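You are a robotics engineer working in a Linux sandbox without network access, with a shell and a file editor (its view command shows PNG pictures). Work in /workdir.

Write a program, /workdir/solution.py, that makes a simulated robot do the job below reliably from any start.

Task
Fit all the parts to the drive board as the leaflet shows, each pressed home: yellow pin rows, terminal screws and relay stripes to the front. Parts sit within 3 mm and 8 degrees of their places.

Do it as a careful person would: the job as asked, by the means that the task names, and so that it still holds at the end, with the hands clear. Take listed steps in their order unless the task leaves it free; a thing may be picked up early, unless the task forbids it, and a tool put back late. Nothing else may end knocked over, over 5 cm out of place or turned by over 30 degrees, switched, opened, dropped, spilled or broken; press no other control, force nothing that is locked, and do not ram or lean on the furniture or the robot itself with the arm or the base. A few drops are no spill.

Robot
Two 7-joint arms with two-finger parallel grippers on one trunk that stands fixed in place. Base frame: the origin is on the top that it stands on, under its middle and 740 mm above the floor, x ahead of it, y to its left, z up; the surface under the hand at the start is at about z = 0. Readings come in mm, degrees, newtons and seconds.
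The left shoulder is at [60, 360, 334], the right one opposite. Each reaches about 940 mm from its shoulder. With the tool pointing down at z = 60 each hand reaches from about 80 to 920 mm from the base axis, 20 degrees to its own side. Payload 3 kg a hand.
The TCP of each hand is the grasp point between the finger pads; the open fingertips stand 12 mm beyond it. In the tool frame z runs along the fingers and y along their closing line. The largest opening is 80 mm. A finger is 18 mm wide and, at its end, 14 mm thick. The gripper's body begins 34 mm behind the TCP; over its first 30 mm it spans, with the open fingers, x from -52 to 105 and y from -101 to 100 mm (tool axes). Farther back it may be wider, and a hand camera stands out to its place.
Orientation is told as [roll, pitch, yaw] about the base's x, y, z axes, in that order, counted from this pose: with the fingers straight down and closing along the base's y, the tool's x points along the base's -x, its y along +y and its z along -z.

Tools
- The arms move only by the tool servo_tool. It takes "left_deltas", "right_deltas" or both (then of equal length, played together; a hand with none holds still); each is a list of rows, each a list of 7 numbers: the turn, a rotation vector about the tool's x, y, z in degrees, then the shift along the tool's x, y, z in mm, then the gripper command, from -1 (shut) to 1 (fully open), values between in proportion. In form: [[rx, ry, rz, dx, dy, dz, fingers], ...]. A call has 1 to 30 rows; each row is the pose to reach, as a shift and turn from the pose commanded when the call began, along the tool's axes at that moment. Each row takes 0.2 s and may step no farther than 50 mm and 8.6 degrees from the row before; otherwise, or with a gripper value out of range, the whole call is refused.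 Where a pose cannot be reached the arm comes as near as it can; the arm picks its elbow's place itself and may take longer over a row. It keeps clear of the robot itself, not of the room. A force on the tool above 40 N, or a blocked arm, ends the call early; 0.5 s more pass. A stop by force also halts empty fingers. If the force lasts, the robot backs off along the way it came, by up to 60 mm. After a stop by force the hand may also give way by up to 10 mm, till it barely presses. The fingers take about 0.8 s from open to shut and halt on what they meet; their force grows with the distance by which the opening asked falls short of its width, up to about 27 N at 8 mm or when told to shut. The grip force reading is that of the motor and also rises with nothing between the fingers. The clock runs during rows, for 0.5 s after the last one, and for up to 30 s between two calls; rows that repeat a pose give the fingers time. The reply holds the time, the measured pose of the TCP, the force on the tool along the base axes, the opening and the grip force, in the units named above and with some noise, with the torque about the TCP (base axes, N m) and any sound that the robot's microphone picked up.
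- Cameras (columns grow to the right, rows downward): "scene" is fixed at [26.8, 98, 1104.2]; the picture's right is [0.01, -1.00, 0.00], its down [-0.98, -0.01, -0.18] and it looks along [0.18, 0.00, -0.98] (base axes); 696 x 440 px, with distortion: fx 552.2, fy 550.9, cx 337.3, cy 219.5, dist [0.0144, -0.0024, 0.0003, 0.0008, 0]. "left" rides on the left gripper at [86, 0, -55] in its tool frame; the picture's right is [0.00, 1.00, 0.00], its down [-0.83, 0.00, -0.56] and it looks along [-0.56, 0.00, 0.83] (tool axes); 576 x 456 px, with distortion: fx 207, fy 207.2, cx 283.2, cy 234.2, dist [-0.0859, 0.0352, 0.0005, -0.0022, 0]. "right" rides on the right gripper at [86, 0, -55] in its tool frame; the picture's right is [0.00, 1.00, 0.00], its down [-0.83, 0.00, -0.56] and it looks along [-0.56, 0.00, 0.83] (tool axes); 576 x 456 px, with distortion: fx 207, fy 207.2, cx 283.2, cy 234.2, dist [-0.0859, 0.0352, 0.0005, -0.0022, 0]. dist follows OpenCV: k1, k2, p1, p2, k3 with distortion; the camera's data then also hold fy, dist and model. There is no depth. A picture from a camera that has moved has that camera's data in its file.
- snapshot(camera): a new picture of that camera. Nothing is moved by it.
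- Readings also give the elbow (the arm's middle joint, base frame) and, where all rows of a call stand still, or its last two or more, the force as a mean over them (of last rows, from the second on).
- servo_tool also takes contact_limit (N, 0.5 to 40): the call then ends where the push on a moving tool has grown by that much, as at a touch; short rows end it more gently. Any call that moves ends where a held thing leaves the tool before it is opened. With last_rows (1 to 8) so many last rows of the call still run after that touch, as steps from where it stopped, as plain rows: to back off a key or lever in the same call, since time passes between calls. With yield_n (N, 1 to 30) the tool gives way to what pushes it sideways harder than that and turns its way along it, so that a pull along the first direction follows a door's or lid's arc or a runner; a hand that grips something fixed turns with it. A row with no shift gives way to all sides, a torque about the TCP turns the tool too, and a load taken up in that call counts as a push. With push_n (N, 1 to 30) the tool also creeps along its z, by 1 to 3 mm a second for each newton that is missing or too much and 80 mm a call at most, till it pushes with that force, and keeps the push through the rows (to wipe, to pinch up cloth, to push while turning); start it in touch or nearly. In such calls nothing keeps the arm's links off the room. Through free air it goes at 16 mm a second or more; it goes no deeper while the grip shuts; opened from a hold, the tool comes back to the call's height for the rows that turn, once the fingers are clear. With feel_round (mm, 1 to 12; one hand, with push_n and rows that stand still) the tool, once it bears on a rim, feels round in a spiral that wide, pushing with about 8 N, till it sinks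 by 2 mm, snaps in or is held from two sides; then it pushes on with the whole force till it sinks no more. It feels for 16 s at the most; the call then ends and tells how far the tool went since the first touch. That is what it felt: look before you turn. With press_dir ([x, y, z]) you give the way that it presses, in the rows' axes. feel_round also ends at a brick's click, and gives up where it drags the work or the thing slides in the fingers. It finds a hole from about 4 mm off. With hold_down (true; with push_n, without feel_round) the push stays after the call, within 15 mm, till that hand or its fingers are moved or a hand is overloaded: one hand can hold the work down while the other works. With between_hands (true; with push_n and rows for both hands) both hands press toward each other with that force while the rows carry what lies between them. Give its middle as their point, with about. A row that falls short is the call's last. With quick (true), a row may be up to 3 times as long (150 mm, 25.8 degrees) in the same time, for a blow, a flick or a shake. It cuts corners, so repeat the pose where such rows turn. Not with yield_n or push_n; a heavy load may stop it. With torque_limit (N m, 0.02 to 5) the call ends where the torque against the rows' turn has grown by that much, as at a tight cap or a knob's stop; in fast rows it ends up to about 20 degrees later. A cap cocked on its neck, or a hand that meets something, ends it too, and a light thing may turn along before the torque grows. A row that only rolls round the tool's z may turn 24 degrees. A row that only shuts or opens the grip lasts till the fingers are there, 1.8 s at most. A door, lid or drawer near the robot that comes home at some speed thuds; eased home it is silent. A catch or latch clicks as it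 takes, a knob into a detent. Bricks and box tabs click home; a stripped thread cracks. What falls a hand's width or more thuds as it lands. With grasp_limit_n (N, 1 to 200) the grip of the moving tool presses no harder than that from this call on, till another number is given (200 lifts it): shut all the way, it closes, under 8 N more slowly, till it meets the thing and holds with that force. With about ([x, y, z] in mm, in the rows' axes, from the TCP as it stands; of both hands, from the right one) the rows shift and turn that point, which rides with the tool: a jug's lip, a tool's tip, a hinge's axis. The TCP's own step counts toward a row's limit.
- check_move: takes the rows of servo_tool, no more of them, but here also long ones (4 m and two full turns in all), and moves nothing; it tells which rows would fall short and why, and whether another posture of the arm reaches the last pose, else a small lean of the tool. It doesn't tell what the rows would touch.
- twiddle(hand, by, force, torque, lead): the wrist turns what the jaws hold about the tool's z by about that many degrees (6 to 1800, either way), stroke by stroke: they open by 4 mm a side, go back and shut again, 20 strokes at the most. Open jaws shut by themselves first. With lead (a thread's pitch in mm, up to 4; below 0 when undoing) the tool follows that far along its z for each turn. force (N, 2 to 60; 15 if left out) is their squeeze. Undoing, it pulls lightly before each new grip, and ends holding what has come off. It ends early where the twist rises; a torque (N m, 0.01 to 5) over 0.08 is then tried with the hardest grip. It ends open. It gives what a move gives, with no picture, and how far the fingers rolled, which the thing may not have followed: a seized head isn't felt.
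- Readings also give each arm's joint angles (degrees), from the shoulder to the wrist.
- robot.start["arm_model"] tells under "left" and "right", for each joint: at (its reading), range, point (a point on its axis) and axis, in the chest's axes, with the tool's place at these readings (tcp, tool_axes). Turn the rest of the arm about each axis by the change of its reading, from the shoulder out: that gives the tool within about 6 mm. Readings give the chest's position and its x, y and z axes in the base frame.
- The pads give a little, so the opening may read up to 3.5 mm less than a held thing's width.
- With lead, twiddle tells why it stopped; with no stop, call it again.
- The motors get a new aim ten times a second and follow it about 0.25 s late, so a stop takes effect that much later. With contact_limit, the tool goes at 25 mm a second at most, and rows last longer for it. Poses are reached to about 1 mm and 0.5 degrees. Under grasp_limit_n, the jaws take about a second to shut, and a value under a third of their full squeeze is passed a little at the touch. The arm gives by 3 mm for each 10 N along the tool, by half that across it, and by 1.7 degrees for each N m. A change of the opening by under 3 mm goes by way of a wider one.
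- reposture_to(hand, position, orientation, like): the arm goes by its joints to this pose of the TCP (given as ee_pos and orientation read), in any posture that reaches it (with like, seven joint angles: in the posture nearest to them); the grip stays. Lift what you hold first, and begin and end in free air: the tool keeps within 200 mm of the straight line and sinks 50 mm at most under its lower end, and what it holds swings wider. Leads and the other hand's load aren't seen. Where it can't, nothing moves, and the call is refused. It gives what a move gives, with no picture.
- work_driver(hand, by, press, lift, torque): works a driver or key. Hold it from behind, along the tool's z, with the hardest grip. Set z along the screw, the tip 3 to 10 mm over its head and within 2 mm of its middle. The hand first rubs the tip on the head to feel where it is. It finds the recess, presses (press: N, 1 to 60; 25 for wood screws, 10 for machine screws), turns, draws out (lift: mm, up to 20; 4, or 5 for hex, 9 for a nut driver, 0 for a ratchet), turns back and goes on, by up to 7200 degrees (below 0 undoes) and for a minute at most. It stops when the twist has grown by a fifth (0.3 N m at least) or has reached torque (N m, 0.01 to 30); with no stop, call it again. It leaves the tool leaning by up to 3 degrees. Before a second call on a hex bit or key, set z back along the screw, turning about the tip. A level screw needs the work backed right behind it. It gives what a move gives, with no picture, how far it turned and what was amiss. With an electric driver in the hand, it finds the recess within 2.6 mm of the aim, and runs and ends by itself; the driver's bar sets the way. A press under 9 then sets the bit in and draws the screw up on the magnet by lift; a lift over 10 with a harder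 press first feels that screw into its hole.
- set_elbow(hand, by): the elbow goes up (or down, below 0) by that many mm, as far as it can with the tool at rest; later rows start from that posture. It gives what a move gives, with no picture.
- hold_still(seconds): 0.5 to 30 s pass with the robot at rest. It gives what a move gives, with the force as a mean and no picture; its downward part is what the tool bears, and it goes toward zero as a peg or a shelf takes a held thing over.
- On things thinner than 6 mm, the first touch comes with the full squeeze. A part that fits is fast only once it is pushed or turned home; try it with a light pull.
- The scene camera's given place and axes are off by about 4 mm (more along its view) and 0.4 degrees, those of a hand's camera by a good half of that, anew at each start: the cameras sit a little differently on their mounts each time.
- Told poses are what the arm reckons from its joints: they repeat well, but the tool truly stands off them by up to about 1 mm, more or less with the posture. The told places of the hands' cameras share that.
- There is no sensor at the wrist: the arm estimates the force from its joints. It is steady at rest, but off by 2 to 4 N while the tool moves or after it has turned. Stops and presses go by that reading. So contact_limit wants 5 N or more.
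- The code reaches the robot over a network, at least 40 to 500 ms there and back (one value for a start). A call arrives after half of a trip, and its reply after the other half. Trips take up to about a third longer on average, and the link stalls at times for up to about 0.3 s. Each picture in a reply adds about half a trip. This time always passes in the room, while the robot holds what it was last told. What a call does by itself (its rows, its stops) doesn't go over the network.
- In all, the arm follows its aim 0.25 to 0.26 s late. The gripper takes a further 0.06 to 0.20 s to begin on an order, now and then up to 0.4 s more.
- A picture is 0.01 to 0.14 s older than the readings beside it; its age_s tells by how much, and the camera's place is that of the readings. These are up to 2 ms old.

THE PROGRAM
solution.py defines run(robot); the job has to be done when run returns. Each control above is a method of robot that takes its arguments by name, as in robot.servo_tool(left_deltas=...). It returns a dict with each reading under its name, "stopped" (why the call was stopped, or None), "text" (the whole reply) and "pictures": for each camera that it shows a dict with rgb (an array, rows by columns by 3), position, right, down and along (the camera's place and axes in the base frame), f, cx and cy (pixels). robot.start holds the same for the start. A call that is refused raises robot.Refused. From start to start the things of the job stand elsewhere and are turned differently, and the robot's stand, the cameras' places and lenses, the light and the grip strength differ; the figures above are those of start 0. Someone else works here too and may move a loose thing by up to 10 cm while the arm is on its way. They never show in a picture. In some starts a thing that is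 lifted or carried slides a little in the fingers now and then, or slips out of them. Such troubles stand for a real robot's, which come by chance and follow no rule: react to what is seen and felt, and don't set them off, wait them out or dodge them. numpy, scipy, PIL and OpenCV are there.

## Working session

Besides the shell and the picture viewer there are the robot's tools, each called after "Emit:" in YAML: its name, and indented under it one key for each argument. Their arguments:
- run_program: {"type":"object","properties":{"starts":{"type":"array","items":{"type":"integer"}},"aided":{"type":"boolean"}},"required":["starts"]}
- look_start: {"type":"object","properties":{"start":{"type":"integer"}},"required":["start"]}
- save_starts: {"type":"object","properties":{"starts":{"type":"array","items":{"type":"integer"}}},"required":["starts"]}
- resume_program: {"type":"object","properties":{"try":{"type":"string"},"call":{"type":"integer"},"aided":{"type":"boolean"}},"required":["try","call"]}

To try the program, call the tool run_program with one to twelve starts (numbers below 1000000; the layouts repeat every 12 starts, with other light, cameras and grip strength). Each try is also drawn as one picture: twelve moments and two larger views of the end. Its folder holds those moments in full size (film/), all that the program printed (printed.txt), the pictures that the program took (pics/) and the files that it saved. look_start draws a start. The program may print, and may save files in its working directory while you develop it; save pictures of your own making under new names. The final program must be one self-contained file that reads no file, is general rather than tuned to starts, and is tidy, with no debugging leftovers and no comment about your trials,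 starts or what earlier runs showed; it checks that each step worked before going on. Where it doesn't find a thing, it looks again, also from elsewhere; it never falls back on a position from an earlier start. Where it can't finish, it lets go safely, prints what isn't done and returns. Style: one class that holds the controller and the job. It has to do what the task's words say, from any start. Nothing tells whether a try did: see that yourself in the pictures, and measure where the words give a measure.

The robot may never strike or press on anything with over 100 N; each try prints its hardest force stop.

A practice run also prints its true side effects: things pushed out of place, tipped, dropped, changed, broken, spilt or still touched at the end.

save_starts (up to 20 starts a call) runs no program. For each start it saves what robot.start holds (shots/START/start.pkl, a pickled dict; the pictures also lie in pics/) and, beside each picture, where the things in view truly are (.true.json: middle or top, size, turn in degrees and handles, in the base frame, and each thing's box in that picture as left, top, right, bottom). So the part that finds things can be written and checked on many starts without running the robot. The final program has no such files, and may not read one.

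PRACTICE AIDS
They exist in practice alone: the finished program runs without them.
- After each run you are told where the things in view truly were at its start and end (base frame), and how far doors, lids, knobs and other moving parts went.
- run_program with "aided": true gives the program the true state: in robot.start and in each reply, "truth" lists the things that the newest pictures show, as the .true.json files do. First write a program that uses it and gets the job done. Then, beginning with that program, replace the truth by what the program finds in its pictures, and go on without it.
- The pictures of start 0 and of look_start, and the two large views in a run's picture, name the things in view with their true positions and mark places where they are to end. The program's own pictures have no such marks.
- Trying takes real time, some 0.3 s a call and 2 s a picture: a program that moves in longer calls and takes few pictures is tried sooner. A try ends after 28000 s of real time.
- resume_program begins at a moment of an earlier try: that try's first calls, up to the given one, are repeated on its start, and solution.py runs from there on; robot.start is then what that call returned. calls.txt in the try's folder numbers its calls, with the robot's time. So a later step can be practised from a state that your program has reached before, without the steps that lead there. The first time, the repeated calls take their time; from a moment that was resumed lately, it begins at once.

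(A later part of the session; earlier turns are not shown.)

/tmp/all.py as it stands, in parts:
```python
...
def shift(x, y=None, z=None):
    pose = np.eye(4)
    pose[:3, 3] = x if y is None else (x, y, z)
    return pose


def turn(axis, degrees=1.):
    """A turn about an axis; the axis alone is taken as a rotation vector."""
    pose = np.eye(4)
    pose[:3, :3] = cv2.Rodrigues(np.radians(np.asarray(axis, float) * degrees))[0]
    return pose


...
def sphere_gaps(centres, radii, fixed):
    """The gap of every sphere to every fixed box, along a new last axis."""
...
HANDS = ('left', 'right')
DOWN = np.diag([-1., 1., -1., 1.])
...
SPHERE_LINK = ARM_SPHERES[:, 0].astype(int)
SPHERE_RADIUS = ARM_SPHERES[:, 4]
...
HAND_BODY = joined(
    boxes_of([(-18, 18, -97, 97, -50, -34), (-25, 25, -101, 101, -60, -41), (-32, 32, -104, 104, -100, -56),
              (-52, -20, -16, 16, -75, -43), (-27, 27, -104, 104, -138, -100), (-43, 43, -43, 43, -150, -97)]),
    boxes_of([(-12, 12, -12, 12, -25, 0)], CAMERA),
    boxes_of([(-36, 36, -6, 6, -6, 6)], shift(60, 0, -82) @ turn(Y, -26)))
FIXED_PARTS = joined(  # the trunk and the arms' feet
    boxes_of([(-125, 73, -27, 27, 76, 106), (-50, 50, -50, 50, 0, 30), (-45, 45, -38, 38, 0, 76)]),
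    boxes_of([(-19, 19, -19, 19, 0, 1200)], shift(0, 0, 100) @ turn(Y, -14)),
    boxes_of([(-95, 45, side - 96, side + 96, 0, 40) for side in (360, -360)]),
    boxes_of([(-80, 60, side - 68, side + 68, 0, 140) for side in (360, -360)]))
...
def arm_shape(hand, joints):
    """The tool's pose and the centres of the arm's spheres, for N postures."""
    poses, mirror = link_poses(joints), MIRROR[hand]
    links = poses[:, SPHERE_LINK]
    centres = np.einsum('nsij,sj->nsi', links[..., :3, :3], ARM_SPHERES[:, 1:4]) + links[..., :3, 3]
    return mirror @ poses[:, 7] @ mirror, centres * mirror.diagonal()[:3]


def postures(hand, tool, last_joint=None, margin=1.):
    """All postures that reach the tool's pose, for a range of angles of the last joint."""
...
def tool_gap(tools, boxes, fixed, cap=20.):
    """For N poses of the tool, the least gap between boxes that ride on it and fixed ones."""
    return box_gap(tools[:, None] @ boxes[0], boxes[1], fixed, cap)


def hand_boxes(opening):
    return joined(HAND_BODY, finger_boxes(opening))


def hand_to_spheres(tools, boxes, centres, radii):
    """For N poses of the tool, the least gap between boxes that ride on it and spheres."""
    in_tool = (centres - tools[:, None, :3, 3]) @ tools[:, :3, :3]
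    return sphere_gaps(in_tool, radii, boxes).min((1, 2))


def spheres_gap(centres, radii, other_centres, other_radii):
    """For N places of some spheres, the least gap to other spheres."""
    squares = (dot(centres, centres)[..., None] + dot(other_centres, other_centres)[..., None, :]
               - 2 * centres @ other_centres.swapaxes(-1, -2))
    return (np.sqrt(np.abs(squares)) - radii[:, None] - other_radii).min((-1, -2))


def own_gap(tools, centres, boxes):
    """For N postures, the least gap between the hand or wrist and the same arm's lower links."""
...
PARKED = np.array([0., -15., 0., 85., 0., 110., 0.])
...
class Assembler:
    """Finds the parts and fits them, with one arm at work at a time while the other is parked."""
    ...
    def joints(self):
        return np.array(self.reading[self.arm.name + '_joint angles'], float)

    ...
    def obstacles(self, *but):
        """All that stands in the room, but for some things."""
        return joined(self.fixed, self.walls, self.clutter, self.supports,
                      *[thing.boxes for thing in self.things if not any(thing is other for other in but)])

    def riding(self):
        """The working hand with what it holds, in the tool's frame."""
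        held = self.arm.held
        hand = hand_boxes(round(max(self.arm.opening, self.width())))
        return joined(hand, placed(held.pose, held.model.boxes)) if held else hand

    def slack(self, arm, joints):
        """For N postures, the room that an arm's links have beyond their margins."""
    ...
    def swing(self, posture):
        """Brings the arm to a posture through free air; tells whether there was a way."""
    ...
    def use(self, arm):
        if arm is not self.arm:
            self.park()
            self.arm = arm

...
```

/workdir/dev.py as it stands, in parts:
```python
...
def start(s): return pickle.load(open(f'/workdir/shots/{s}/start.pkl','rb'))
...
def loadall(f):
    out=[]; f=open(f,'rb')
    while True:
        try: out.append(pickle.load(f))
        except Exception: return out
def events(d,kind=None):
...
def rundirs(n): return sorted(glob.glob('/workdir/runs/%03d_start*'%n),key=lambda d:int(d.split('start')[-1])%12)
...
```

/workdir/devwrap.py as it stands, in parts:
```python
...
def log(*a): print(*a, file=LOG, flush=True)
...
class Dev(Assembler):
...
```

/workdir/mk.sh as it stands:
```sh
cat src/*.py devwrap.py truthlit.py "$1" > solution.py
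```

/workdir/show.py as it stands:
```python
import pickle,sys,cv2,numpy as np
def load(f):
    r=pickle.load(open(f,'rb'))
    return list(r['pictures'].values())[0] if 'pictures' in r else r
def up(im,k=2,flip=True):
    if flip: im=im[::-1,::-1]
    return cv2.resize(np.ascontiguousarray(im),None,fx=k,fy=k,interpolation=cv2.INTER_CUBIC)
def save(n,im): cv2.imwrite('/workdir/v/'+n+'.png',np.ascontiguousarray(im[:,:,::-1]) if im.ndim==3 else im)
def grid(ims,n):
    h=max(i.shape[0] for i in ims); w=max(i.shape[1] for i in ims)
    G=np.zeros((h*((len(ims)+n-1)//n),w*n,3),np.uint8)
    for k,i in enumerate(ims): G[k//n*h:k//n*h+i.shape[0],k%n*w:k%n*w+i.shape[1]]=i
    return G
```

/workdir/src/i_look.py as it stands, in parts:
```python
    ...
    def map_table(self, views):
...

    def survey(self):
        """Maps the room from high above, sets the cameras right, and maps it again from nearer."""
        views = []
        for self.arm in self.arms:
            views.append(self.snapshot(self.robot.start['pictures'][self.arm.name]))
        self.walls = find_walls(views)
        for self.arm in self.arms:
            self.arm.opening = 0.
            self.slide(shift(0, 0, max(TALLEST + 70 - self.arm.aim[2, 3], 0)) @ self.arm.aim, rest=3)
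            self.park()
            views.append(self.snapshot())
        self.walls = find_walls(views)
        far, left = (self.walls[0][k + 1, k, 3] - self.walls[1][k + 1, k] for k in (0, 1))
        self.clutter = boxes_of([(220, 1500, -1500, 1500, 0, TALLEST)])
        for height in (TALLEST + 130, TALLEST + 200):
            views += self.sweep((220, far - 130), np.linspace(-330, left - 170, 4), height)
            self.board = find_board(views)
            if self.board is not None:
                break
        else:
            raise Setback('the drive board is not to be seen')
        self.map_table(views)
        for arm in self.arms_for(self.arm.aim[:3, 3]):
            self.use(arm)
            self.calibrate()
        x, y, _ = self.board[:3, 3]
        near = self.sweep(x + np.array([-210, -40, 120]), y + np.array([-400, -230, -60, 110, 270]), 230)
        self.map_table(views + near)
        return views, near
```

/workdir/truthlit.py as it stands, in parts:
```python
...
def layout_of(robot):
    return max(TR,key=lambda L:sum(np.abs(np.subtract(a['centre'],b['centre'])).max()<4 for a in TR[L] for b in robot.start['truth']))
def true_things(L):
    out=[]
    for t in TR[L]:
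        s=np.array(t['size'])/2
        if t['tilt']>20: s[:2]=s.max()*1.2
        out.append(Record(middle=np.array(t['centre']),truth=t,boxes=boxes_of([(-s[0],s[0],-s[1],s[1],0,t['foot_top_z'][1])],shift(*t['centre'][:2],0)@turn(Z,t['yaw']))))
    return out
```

```bash
cd /workdir && cat > a.py <<'E'
from dev import *
import re
for d in rundirs(13):
    e=events(d,'survey')[0]; tape={t[0]:t for t in loadall(d+'/tape.pk')}
    j=Assembler(Record(start=start(4))); j.walls,j.clutter,j.supports=e.walls,e.clutter,e.supports
    for a in j.arms: a.rest=PARKED
    def parts(h,q):
        o=HANDS[h=='left']; ot,oc=(a[0] for a in arm_shape(o,PARKED)); T,c=arm_shape(h,q); m=SPHERE_LINK>=1
        return np.round([sphere_gaps(c[:,m],SPHERE_RADIUS[m],B).min() for B in (FIXED_PARTS,e.walls,e.clutter,e.supports)]+[spheres_gap(c,SPHERE_RADIUS,oc,SPHERE_RADIUS)[0],hand_to_spheres(T,HAND_BODY,oc,SPHERE_RADIUS)[0],own_gap(T,c,hand_boxes(0))[0],tool_gap(T,hand_boxes(0),FIXED_PARTS,200)[0]])
    L=open(d+'/log.txt').read().split('\n')
    for i,l in enumerate(L):
        if 'fell short' in l:
            n=int(re.search(r'#(\d+)',L[i-1])[1]); _,name,kw,r=tape[n]; h='left' if 'left' in l else 'right'; q=np.array(r[h+'_joint angles'])
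            print('short',L[i-1][2:95],parts(h,q),[x for x in r['text'].split('\n') if not x.startswith(('left_','right_','time','chest')) and 'allow' not in x])
        if 'REFUSED' in l:
            n=int(re.search(r'#(\d+)',l)[1]); _,name,kw,r=tape[n]; print('ref',n,np.round(kw['position']),parts(kw['hand'],np.array(kw['like'])))
    print('ok min',np.sort([parts(kw['hand'],np.array(r[kw['hand']+'_joint angles'])) for n,name,kw,r in tape.values() if name=='reposture_to' and not isinstance(r,str)],0)[[0,3]])
E
python3 a.py
```

```text
short #220 servo l 5 [194.3, -231.0, 39.2] [-18.3, -8.9, -48.1] [59, 37, 18, 123, 20, 6, 3] dq 4.0  [111. 127. 120. 130.  58.  41. 130.  58.] ["left hand out of reach, approached as far as the arm can: row 5 (row 5: the arm would meet the robot's body; short by 9.0 mm and 4.0 degrees)", 'head pan, tilt: [13.2, 64.8]']
short #323 servo r 2 [245.9, 363.8, 64.5] [17.6, 5.8, -46.8] [45, 58, 38, 87, -62, 37, -200] dq 2.0 [113. 154. 178. 140.  37.  33. 133.  74.] ["right hand out of reach, approached as far as the arm can: row 2 (row 2: the arm would meet the robot's body; short by 26.0 mm and 0.0 degrees)", 'head pan, tilt: [13.2, 64.8]']
ref 333 [183. 397.  93.] [132. 128. 112. 158.  29.  38. 116.  93.]
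short #335 servo r 2 [242.6, 451.9, 80.4] [11.9, -29.1, 50.3] [46, 74, 48, 67, -77, 34, 60] dq 4.0  [ 82. 119. 166. 130.  41.  29. 134.  69.] ["right hand out of reach, approached as far as the arm can: row 2 (row 2: the arm would meet the robot's body; short by 19.0 mm and 0.0 degrees)", 'head pan, tilt: [13.2, 64.8]']
ref 338 [259. 404.  83.] [ 97. 134. 171. 158.  29.  24. 120.  79.]
short #339 servo r 7 [260.7, 435.1, 80.4] [14.9, -23.5, 36.4] [53, 65, 32, 71, -57, 30, 68] dq 9.0  [ 90. 126. 166. 142.  49.  38. 133.  99.] ["right hand out of reach, approached as far as the arm can: row 5 (row 5: the arm would meet the robot's body; short by 11.0 mm and 4.0 degrees)", 'head pan, tilt: [13.2, 64.8]']
ref 344 [175. 364.  72.] [132. 102. 106. 136.  28.  33. 122.  65.]
ref 347 [256. 411.  95.] [ 97. 137. 185. 164.  24.  18. 122.  72.]
short #348 servo r 5 [244.4, 437.3, 61.8] [10.2, -27.4, 49.3] [56, 66, 29, 71, -58, 26, 59] dq 3.0  [ 73. 127. 181. 123.  44.  28. 134.  68.] ["right hand out of reach, approached as far as the arm can: row 5 (row 5: the arm would meet the robot's body; short by 18.0 mm and 3.0 degrees)", 'head pan, tilt: [13.2, 64.8]']
short #349 servo r 1 [244.7, 437.4, 62.3] [10.3, -27.5, 49.2] [56, 66, 29, 71, -58, 25, 59] dq 3.0  [ 73. 127. 181. 123.  44.  28. 134.  68.] ["right hand out of reach, approached as far as the arm can: row 1 (row 1: the arm would meet the robot's body; short by 22.0 mm and 3.0 degrees)", 'head pan, tilt: [13.2, 64.8]']
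short #350 servo r 1 [244.7, 437.4, 62.3] [10.3, -27.5, 49.2] [56, 66, 29, 71, -58, 25, 59] dq 3.0  [ 73. 127. 181. 123.  44.  28. 134.  68.] ["right hand out of reach, approached as far as the arm can: row 1 (row 1: the arm would meet the robot's body; short by 12.0 mm and 3.0 degrees)", 'head pan, tilt: [13.2, 64.8]']
short #351 servo r 1 [244.7, 437.4, 62.3] [10.3, -27.5, 49.2] [56, 66, 29, 71, -58, 25, 59] dq 5.0  [ 73. 127. 181. 123.  44.  28. 134.  68.] ["right hand out of reach, approached as far as the arm can: row 1 (row 1: the arm would meet the robot's body; short by 30.0 mm and 3.0 degrees)", 'head pan, tilt: [13.2, 64.8]']
short #352 servo r 1 [244.7, 437.4, 62.3] [10.3, -27.5, 49.2] [56, 66, 29, 71, -58, 25, 59] dq 2.0  [ 73. 127. 181. 123.  44.  28. 134.  68.] ["right hand out of reach, approached as far as the arm can: row 1 (row 1: the arm would meet the robot's body; short by 17.0 mm and 0.0 degrees)", 'head pan, tilt: [13.2, 64.8]']
short #353 servo r 1 [244.7, 437.3, 58.0] [10.3, -27.5, 49.2] [56, 66, 28, 71, -58, 25, 59] dq 1.0  [ 72. 124. 181. 119.  44.  28. 134.  66.] ["right hand out of reach, approached as far as the arm can: row 1 (row 1: the arm would meet the robot's body; short by 13.0 mm and 0.0 degrees)", 'head pan, tilt: [13.2, 64.8]']
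short #354 servo r 1 [244.8, 437.2, 57.1] [10.3, -27.5, 49.2] [56, 66, 28, 71, -58, 25, 59] dq 1.0  [ 72. 123. 181. 118.  45.  29. 134.  67.] ["right hand out of reach, approached as far as the arm can: row 1 (row 1: the arm would meet the robot's body; short by 10.0 mm and 0.0 degrees)", 'head pan, tilt: [13.2, 64.8]']
short #358 servo r 2 [245.2, 438.9, 95.9] [10.0, -27.6, 49.6] [52, 64, 35, 73, -62, 30, 59] dq 8.0  [ 90. 126. 180. 153.  35.  22. 134.  75.] ["right hand out of reach, approached as far as the arm can: row 1 (row 1: the arm would meet the robot's body; short by 18.0 mm and 0.0 degrees)", 'head pan, tilt: [13.2, 64.8]']
short #359 servo r 2 [245.1, 438.9, 95.9] [10.0, -27.6, 49.6] [52, 64, 35, 73, -62, 30, 59] dq 5.0  [ 90. 126. 180. 153.  35.  22. 134.  75.] ["right hand out of reach, approached as far as the arm can: row 1 (row 1: the arm would meet the robot's body; short by 20.0 mm and 0.0 degrees)", 'head pan, tilt: [13.2, 64.8]']
ok min [[ 27.  18.  43. 117.  22.  19.  15.  54.]
 [ 39.  57.  63. 138.  37.  30.  72.  57.]]
ref 49 [269. 162. 602.] [121. 271. 371. 284. 333. 295.  44. 200.]
ref 161 [ 479. -360.  662.] [132. 160.  80. 401. 446. 488.  98. 200.]
short #242 servo l 2 [75.6, 485.6, 47.2] [15.9, -18.4, -95.1] [-143, 31, 47, 159, 152, -22, 20] dq  [ 64.  85. 313. 176. 463. 708.  27.  23.] ["left hand out of reach, approached as far as the arm can: row 2 (row 2: the arm would meet the robot's body; short by 5.0 mm and 0.0 degrees)"]
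short #247 servo l 2 [159.9, 533.1, 67.6] [3.1, -30.2, -23.6] [21, -42, -108, 160, 144, -17, 105] d [ 93.  61. 300. 156. 452. 684.  29.  27.] ["left hand out of reach, approached as far as the arm can: row 2 (row 2: the arm would meet the robot's body; short by 12.0 mm and 0.0 degrees)"]
ref 286 [376. 374. 743.] [133. 272. 346. 272. 448. 570. 114. 200.]
ref 310 [315. 424. 650.] [133. 213. 345. 272. 449. 561. 111. 200.]
short #389 servo l 2 [207.2, 219.4, 48.2] [13.2, -8.8, -157.1] [-26, 17, 62, 165, 151, 0, 87] dq 6. [116. 140.  93. 113. 413. 424.  20.  77.] ["left hand out of reach, approached as far as the arm can: row 2 (row 2: the arm would meet the robot's body; short by 9.0 mm and 0.0 degrees)"]
short #448 servo l 6 [-10.6, 139.4, 80.8] [12.8, -31.0, 174.9] [1, 36, 53, 164, -148, -6, 18] dq 9. [ 94. 133. 204. 117. 343. 302.  12.  19.] ["left hand out of reach, approached as far as the arm can: row 5 (row 5: the arm would meet the robot's body; short by 3.0 mm and 0.0 degrees)"]
ref 481 [-51. 143. 969.] [121. 272. 335. 268. 417. 381. 110.  64.]
ref 507 [242. 431. 107.] [120. 193.  34. 164.  31.  23. 126.  82.]
ok min [[ 31.  26.  19.  57.  23.  21.   9.  40.]
 [ 49.  32.  31. 133.  33.  49.  14.  49.]]
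```

```bash
cd /workdir
python3 - <<'E'
p='src/i_look.py'; s=open(p).read()
s=s.replace('''    def survey(self):
        """Maps the room from high above, sets the cameras right, and maps it again from nearer."""
''','''    def overview(self):
        """Maps the room from high above."""
''').replace('''        self.map_table(views)
        for arm in self.arms_for''','''        self.map_table(views)
        return views

    def survey(self):
        """Maps the room, sets the cameras right, and maps it again from nearer."""
        views = self.overview()
        for arm in self.arms_for''')
open(p,'w').write(s)
E
cat > e8.py <<'E'
def run(robot):
    j = Dev(robot); j.overview(); j.things = true_things(layout_of(robot))
    R = np.random.default_rng(int(robot.start['right_ee_pos'][0] * 10)); out = []
    for arm, c, n in ((0, (60, 360), 16), (0, (0, 0), 4), (0, (60, -360), 5), (1, (60, 360), 7)):
        a = j.arms[arm]; done = 0
        try: j.use(a)
        except Setback: continue
        for k in range(3000):
            if done >= n: break
            own = arm == 0 and c[1] == 360
            F = shift(*c, 0) @ turn(Z, R.uniform(-70, 30) if own else R.uniform(-90, 90))
            T = F @ shift(R.uniform(170, 260), 0, R.uniform(80, 120)) @ turn(Y, R.uniform(-5, 50)) @ turn(X, R.uniform(-30, 30)) @ turn(Z, R.uniform(0, 360)) @ DOWN
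            Q = postures(a.name, T, margin=7)
            if not len(Q) or tool_gap(T[None], j.riding(), j.obstacles(), 60)[0] < 55: continue
            Q = Q[(j.slack(a, Q) > 38) & (np.abs(Q[:, 2]) < 70)]
            if not len(Q): continue
            try:
                if not j.swing(Q[(np.linalg.norm(Q - j.joints(), axis=1) + R.normal(size=len(Q)) * 30).argmin()]): continue
            except Setback: continue
            done += 1
            for rep in range(2):
                rows = []
                for m in range(6):
                    d = F[:3, :3] @ (-R.uniform(80, 170), R.uniform(-50, 50), R.uniform(-90, 0))
                    rows += [[*(j.arm.aim[:3, :3].T @ (F[:3, :3] @ (R.uniform(-10, 10, 3) + (0, 12 * own, 0)))), *(j.arm.aim[:3, :3].T @ d), -1], [0, 0, 0, 0, 0, 0, -1]]
                try: r = j.robot.check_move(**{a.name + '_deltas': np.array(rows, float).tolist()})
                except j.robot.Refused: continue
                out.append(dict(hand=a.name, c=c, aim=j.arm.aim, q=j.joints(), other=j.arms[1 - arm].rest, rows=rows, r={k: v for k, v in r.items() if k not in ('truth', 'pictures')}))
            pickle.dump(out, open('checks.pk', 'wb'))
E
sh mk.sh e8.py
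```

```text
(no output)
```

Emit:
run_program:
  starts: [6,8]
  aided: true

```text
start 6: the program ran to its end; ended at 250 s after 174 calls; force stops 0; side effects: none; picture: runs/014_start6/film.png
truly, at the start (base frame, mm): blue processor module middle [443.0, 633.0, 7.0], turned -4.0 degrees; purple gyro module middle [305.0, 584.0, 19.0], turned 21.0 degrees; green terminal plug middle [401.0, 217.0, 16.0], turned -173.0 degrees; red driver module middle [241.0, 737.0, 4.0], turned -180.0 degrees; green terminal plug middle [460.0, 248.0, 10.0], turned -111.0 degrees; red driver module middle [395.0, 469.0, 17.0], turned -99.0 degrees; green terminal plug middle [87.0, 225.0, 10.0], turned 123.0 degrees; orange terminal plug middle [417.0, 182.0, 10.0], turned 74.0 degrees; black relay middle [346.0, 94.0, 23.0], turned -91.0 degrees; black relay middle [346.0, 42.0, 23.0], turned 89.0 degrees; red blade fuse middle [383.0, 115.0, 2.0], turned 81.0 degrees; blue blade fuse middle [456.0, 148.0, 2.0], turned -160.0 degrees; yellow blade fuse middle [411.0, 337.0, 6.0], turned 171.0 degrees; leaflet middle [620.0, 291.0, 133.0], turned -95.0 degrees; slotted pad middle [290.0, 43.0, 8.0], turned -91.0 degrees; module pad middle [320.0, 602.0, 7.0], turned -90.0 degrees
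truly, at the end (base frame, mm): blue processor module middle [443.0, 633.0, 7.0], turned -4.0 degrees; purple gyro module middle [305.0, 584.0, 19.0], turned 21.0 degrees; white radio module middle [208.0, 608.0, 6.0], turned -63.0 degrees; red driver module middle [205.0, 564.0, 11.0], turned 68.0 degrees; red driver module middle [241.0, 737.0, 4.0], turned -180.0 degrees; green terminal plug middle [460.0, 248.0, 10.0], turned -111.0 degrees; red driver module middle [395.0, 469.0, 17.0], turned -99.0 degrees; green terminal plug middle [87.0, 225.0, 10.0], turned 123.0 degrees; blue blade fuse middle [456.0, 148.0, 2.0], turned -160.0 degrees; yellow blade fuse middle [411.0, 337.0, 6.0], turned 171.0 degrees; slotted pad middle [290.0, 43.0, 8.0], turned -91.0 degrees; new cell middle [290.0, -155.0, 37.0], turned 60.0 degrees; cell stand middle [290.0, -155.0, 10.0], turned -90.0 degrees; module pad middle [320.0, 602.0, 7.0], turned -90.0 degrees

start 8: the program ran to its end; ended at 289 s after 172 calls; force stops 0; side effects: none; picture: runs/014_start8/film.png
truly, at the start (base frame, mm): blue processor module middle [146.0, 647.0, 7.0], turned 129.0 degrees; purple gyro module middle [197.0, 419.0, 5.0], turned -83.0 degrees; white radio module middle [228.0, 575.0, 6.0], turned -16.0 degrees; red driver module middle [382.0, 742.0, -2.0], turned -180.0 degrees; green terminal plug middle [358.0, -43.0, 10.0], turned 130.0 degrees; red driver module middle [205.0, 515.0, 11.0], turned 106.0 degrees; green terminal plug middle [457.0, 113.0, 10.0], turned 156.0 degrees; red driver module middle [297.0, 564.0, 25.0], turned -117.0 degrees; green terminal plug middle [171.0, 10.0, 10.0], turned 81.0 degrees; orange terminal plug middle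 [454.0, 43.0, 10.0], turned 52.0 degrees; black relay middle [358.0, 202.0, 24.0], turned 97.0 degrees; black relay middle [376.0, 78.0, 23.0], turned 90.0 degrees; red blade fuse middle [178.0, 179.0, 2.0], turned -4.0 degrees; blue blade fuse middle [438.0, 275.0, 2.0], turned 120.0 degrees; yellow blade fuse middle [133.0, -41.0, 2.0], turned 50.0 degrees; leaflet middle [608.0, 351.0, 133.0], turned -94.0 degrees
truly, at the end (base frame, mm): blue processor module middle [146.0, 647.0, 7.0], turned 129.0 degrees; purple gyro module middle [197.0, 419.0, 5.0], turned -83.0 degrees; white radio module middle [228.0, 575.0, 6.0], turned -16.0 degrees; red driver module middle [382.0, 742.0, -2.0], turned -180.0 degrees; green terminal plug middle [358.0, -43.0, 10.0], turned 130.0 degrees; red driver module middle [205.0, 515.0, 11.0], turned 106.0 degrees; green terminal plug middle [457.0, 113.0, 10.0], turned 156.0 degrees; red driver module middle [297.0, 564.0, 25.0], turned -117.0 degrees; green terminal plug middle [171.0, 10.0, 10.0], turned 81.0 degrees; orange terminal plug middle [454.0, 43.0, 10.0], turned 52.0 degrees; black relay middle [358.0, 202.0, 24.0], turned 97.0 degrees; black relay middle [376.0, 78.0, 23.0], turned 90.0 degrees; red blade fuse middle [178.0, 179.0, 2.0], turned -4.0 degrees; blue blade fuse middle [438.0, 275.0, 2.0], turned 120.0 degrees; yellow blade fuse middle [133.0, -41.0, 2.0], turned 50.0 degrees; slotted pad middle [320.0, 78.0, 8.0], turned -90.0 degrees
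```

```bash
cd /workdir && ls -la . src runs
```

```text
.:
total 336
drwxr-xr-x  9 agent agent  4096 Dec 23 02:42 .
drwxr-xr-x 22 root  root   4096 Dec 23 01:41 ..
drwx------  3 agent agent  4096 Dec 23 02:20 .config
-rw-r--r--  1 agent agent  1447 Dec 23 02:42 a.py
-rw-r--r--  1 agent agent  3338 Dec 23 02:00 ba.py
-rw-r--r--  1 agent agent  2513 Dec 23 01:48 core.py
-rw-r--r--  1 agent agent  6806 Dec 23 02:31 dev.py
-rw-r--r--  1 agent agent  3548 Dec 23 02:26 devwrap.py
-rw-r--r--  1 agent agent  1492 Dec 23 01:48 e1.py
-rw-r--r--  1 agent agent  1831 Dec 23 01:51 e2.py
-rw-r--r--  1 agent agent 10773 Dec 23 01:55 e3.py
-rw-r--r--  1 agent agent  3016 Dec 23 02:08 e4.py
-rw-r--r--  1 agent agent  1541 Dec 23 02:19 e5.py
-rw-r--r--  1 agent agent   199 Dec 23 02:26 e6.py
-rw-r--r--  1 agent agent   735 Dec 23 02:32 e7.py
-rw-r--r--  1 agent agent  1912 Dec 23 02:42 e8.py
-rw-r--r--  1 agent agent  2145 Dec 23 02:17 fits.pkl
-rw-r--r--  1 agent agent  3008 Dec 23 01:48 kin.py
-rw-r--r--  1 agent agent    55 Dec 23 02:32 mk.sh
-rw-r--r--  1 agent agent  1574 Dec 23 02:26 mock.py
-rw-r--r--  1 agent agent  7471 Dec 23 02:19 motion0.py
drwxr-xr-x  2 agent agent  4096 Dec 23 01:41 pics
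-rw-r--r--  1 agent agent  1673 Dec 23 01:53 reach.py
drwxr-xr-x 35 agent agent  4096 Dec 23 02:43 runs
drwxr-xr-x 19 agent agent  4096 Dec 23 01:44 shots
-rw-r--r--  1 agent agent   642 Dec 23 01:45 show.py
-rw-r--r--  1 agent agent 98353 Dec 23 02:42 solution.py
drwxr-xr-x  2 agent agent  4096 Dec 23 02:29 src
drwxr-xr-x  3 agent agent  4096 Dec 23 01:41 start0
-rw-r--r--  1 agent agent  2914 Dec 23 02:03 t1.py
-rw-r--r--  1 agent agent   692 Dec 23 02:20 t2.py
-rw-r--r--  1 agent agent  1241 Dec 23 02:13 t3.py
-rw-r--r--  1 agent agent   969 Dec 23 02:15 t4.py
-rw-r--r--  1 agent agent  3287 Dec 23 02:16 t5.py
-rw-r--r--  1 agent agent  1091 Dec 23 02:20 top.txt
-rw-r--r--  1 agent agent   502 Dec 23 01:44 tr.py
-rw-r--r--  1 agent agent 37833 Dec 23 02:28 truth.pkl
-rw-r--r--  1 agent agent 26161 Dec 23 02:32 truthlit.py
drwxr-xr-x  2 agent agent  4096 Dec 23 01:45 v

runs:
total 140
drwxr-xr-x 35 agent agent 4096 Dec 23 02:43 .
drwxr-xr-x  9 agent agent 4096 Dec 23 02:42 ..
drwxr-xr-x  3 agent agent 4096 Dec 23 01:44 003_start8
drwxr-xr-x  4 agent agent 4096 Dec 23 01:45 004_start0
drwxr-xr-x  4 agent agent 4096 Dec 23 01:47 005_start0
drwxr-xr-x  4 agent agent 4096 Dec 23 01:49 006_start0
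drwxr-xr-x  4 agent agent 4096 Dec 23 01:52 007_start0
drwxr-xr-x  4 agent agent 4096 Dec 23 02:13 008_start12
drwxr-xr-x  4 agent agent 4096 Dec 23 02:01 008_start3
drwxr-xr-x  4 agent agent 4096 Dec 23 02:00 008_start6
drwxr-xr-x  4 agent agent 4096 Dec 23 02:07 009_start1
drwxr-xr-x  4 agent agent 4096 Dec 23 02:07 009_start2
drwxr-xr-x  4 agent agent 4096 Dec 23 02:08 010_start0
drwxr-xr-x  4 agent agent 4096 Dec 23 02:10 010_start1
drwxr-xr-x  4 agent agent 4096 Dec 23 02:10 010_start2
drwxr-xr-x  4 agent agent 4096 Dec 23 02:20 011_start36
drwxr-xr-x  4 agent agent 4096 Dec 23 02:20 011_start40
drwxr-xr-x  4 agent agent 4096 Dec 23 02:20 011_start43
drwxr-xr-x  4 agent agent 4096 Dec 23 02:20 011_start45
drwxr-xr-x  4 agent agent 4096 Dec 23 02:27 012_start48
drwxr-xr-x  4 agent agent 4096 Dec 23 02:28 012_start49
drwxr-xr-x  4 agent agent 4096 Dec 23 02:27 012_start50
drwxr-xr-x  4 agent agent 4096 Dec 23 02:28 012_start51
drwxr-xr-x  4 agent agent 4096 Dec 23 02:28 012_start52
drwxr-xr-x  4 agent agent 4096 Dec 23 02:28 012_start53
drwxr-xr-x  4 agent agent 4096 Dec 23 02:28 012_start54
drwxr-xr-x  4 agent agent 4096 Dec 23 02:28 012_start55
drwxr-xr-x  4 agent agent 4096 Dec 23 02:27 012_start56
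drwxr-xr-x  4 agent agent 4096 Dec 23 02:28 012_start57
drwxr-xr-x  4 agent agent 4096 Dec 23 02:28 012_start58
drwxr-xr-x  4 agent agent 4096 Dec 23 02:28 012_start59
drwxr-xr-x  4 agent agent 4096 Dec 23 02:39 013_start60
drwxr-xr-x  4 agent agent 4096 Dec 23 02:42 013_start64
drwxr-xr-x  4 agent agent 4096 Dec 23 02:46 014_start6
drwxr-xr-x  4 agent agent 4096 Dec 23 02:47 014_start8

src:
total 92
drwxr-xr-x 2 agent agent  4096 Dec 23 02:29 .
drwxr-xr-x 9 agent agent  4096 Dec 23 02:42 ..
-rw-r--r-- 1 agent agent 13969 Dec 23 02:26 a_geometry.py
-rw-r--r-- 1 agent agent  3132 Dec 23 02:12 b_camera.py
-rw-r--r-- 1 agent agent  5257 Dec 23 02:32 c_board.py
-rw-r--r-- 1 agent agent  4935 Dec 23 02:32 d_parts.py
-rw-r--r-- 1 agent agent 12576 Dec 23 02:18 e_vision.py
-rw-r--r-- 1 agent agent  6886 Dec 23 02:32 f_room.py
-rw-r--r-- 1 agent agent 12777 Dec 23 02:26 h_motion.py
-rw-r--r-- 1 agent agent  7200 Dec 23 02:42 i_look.py
```

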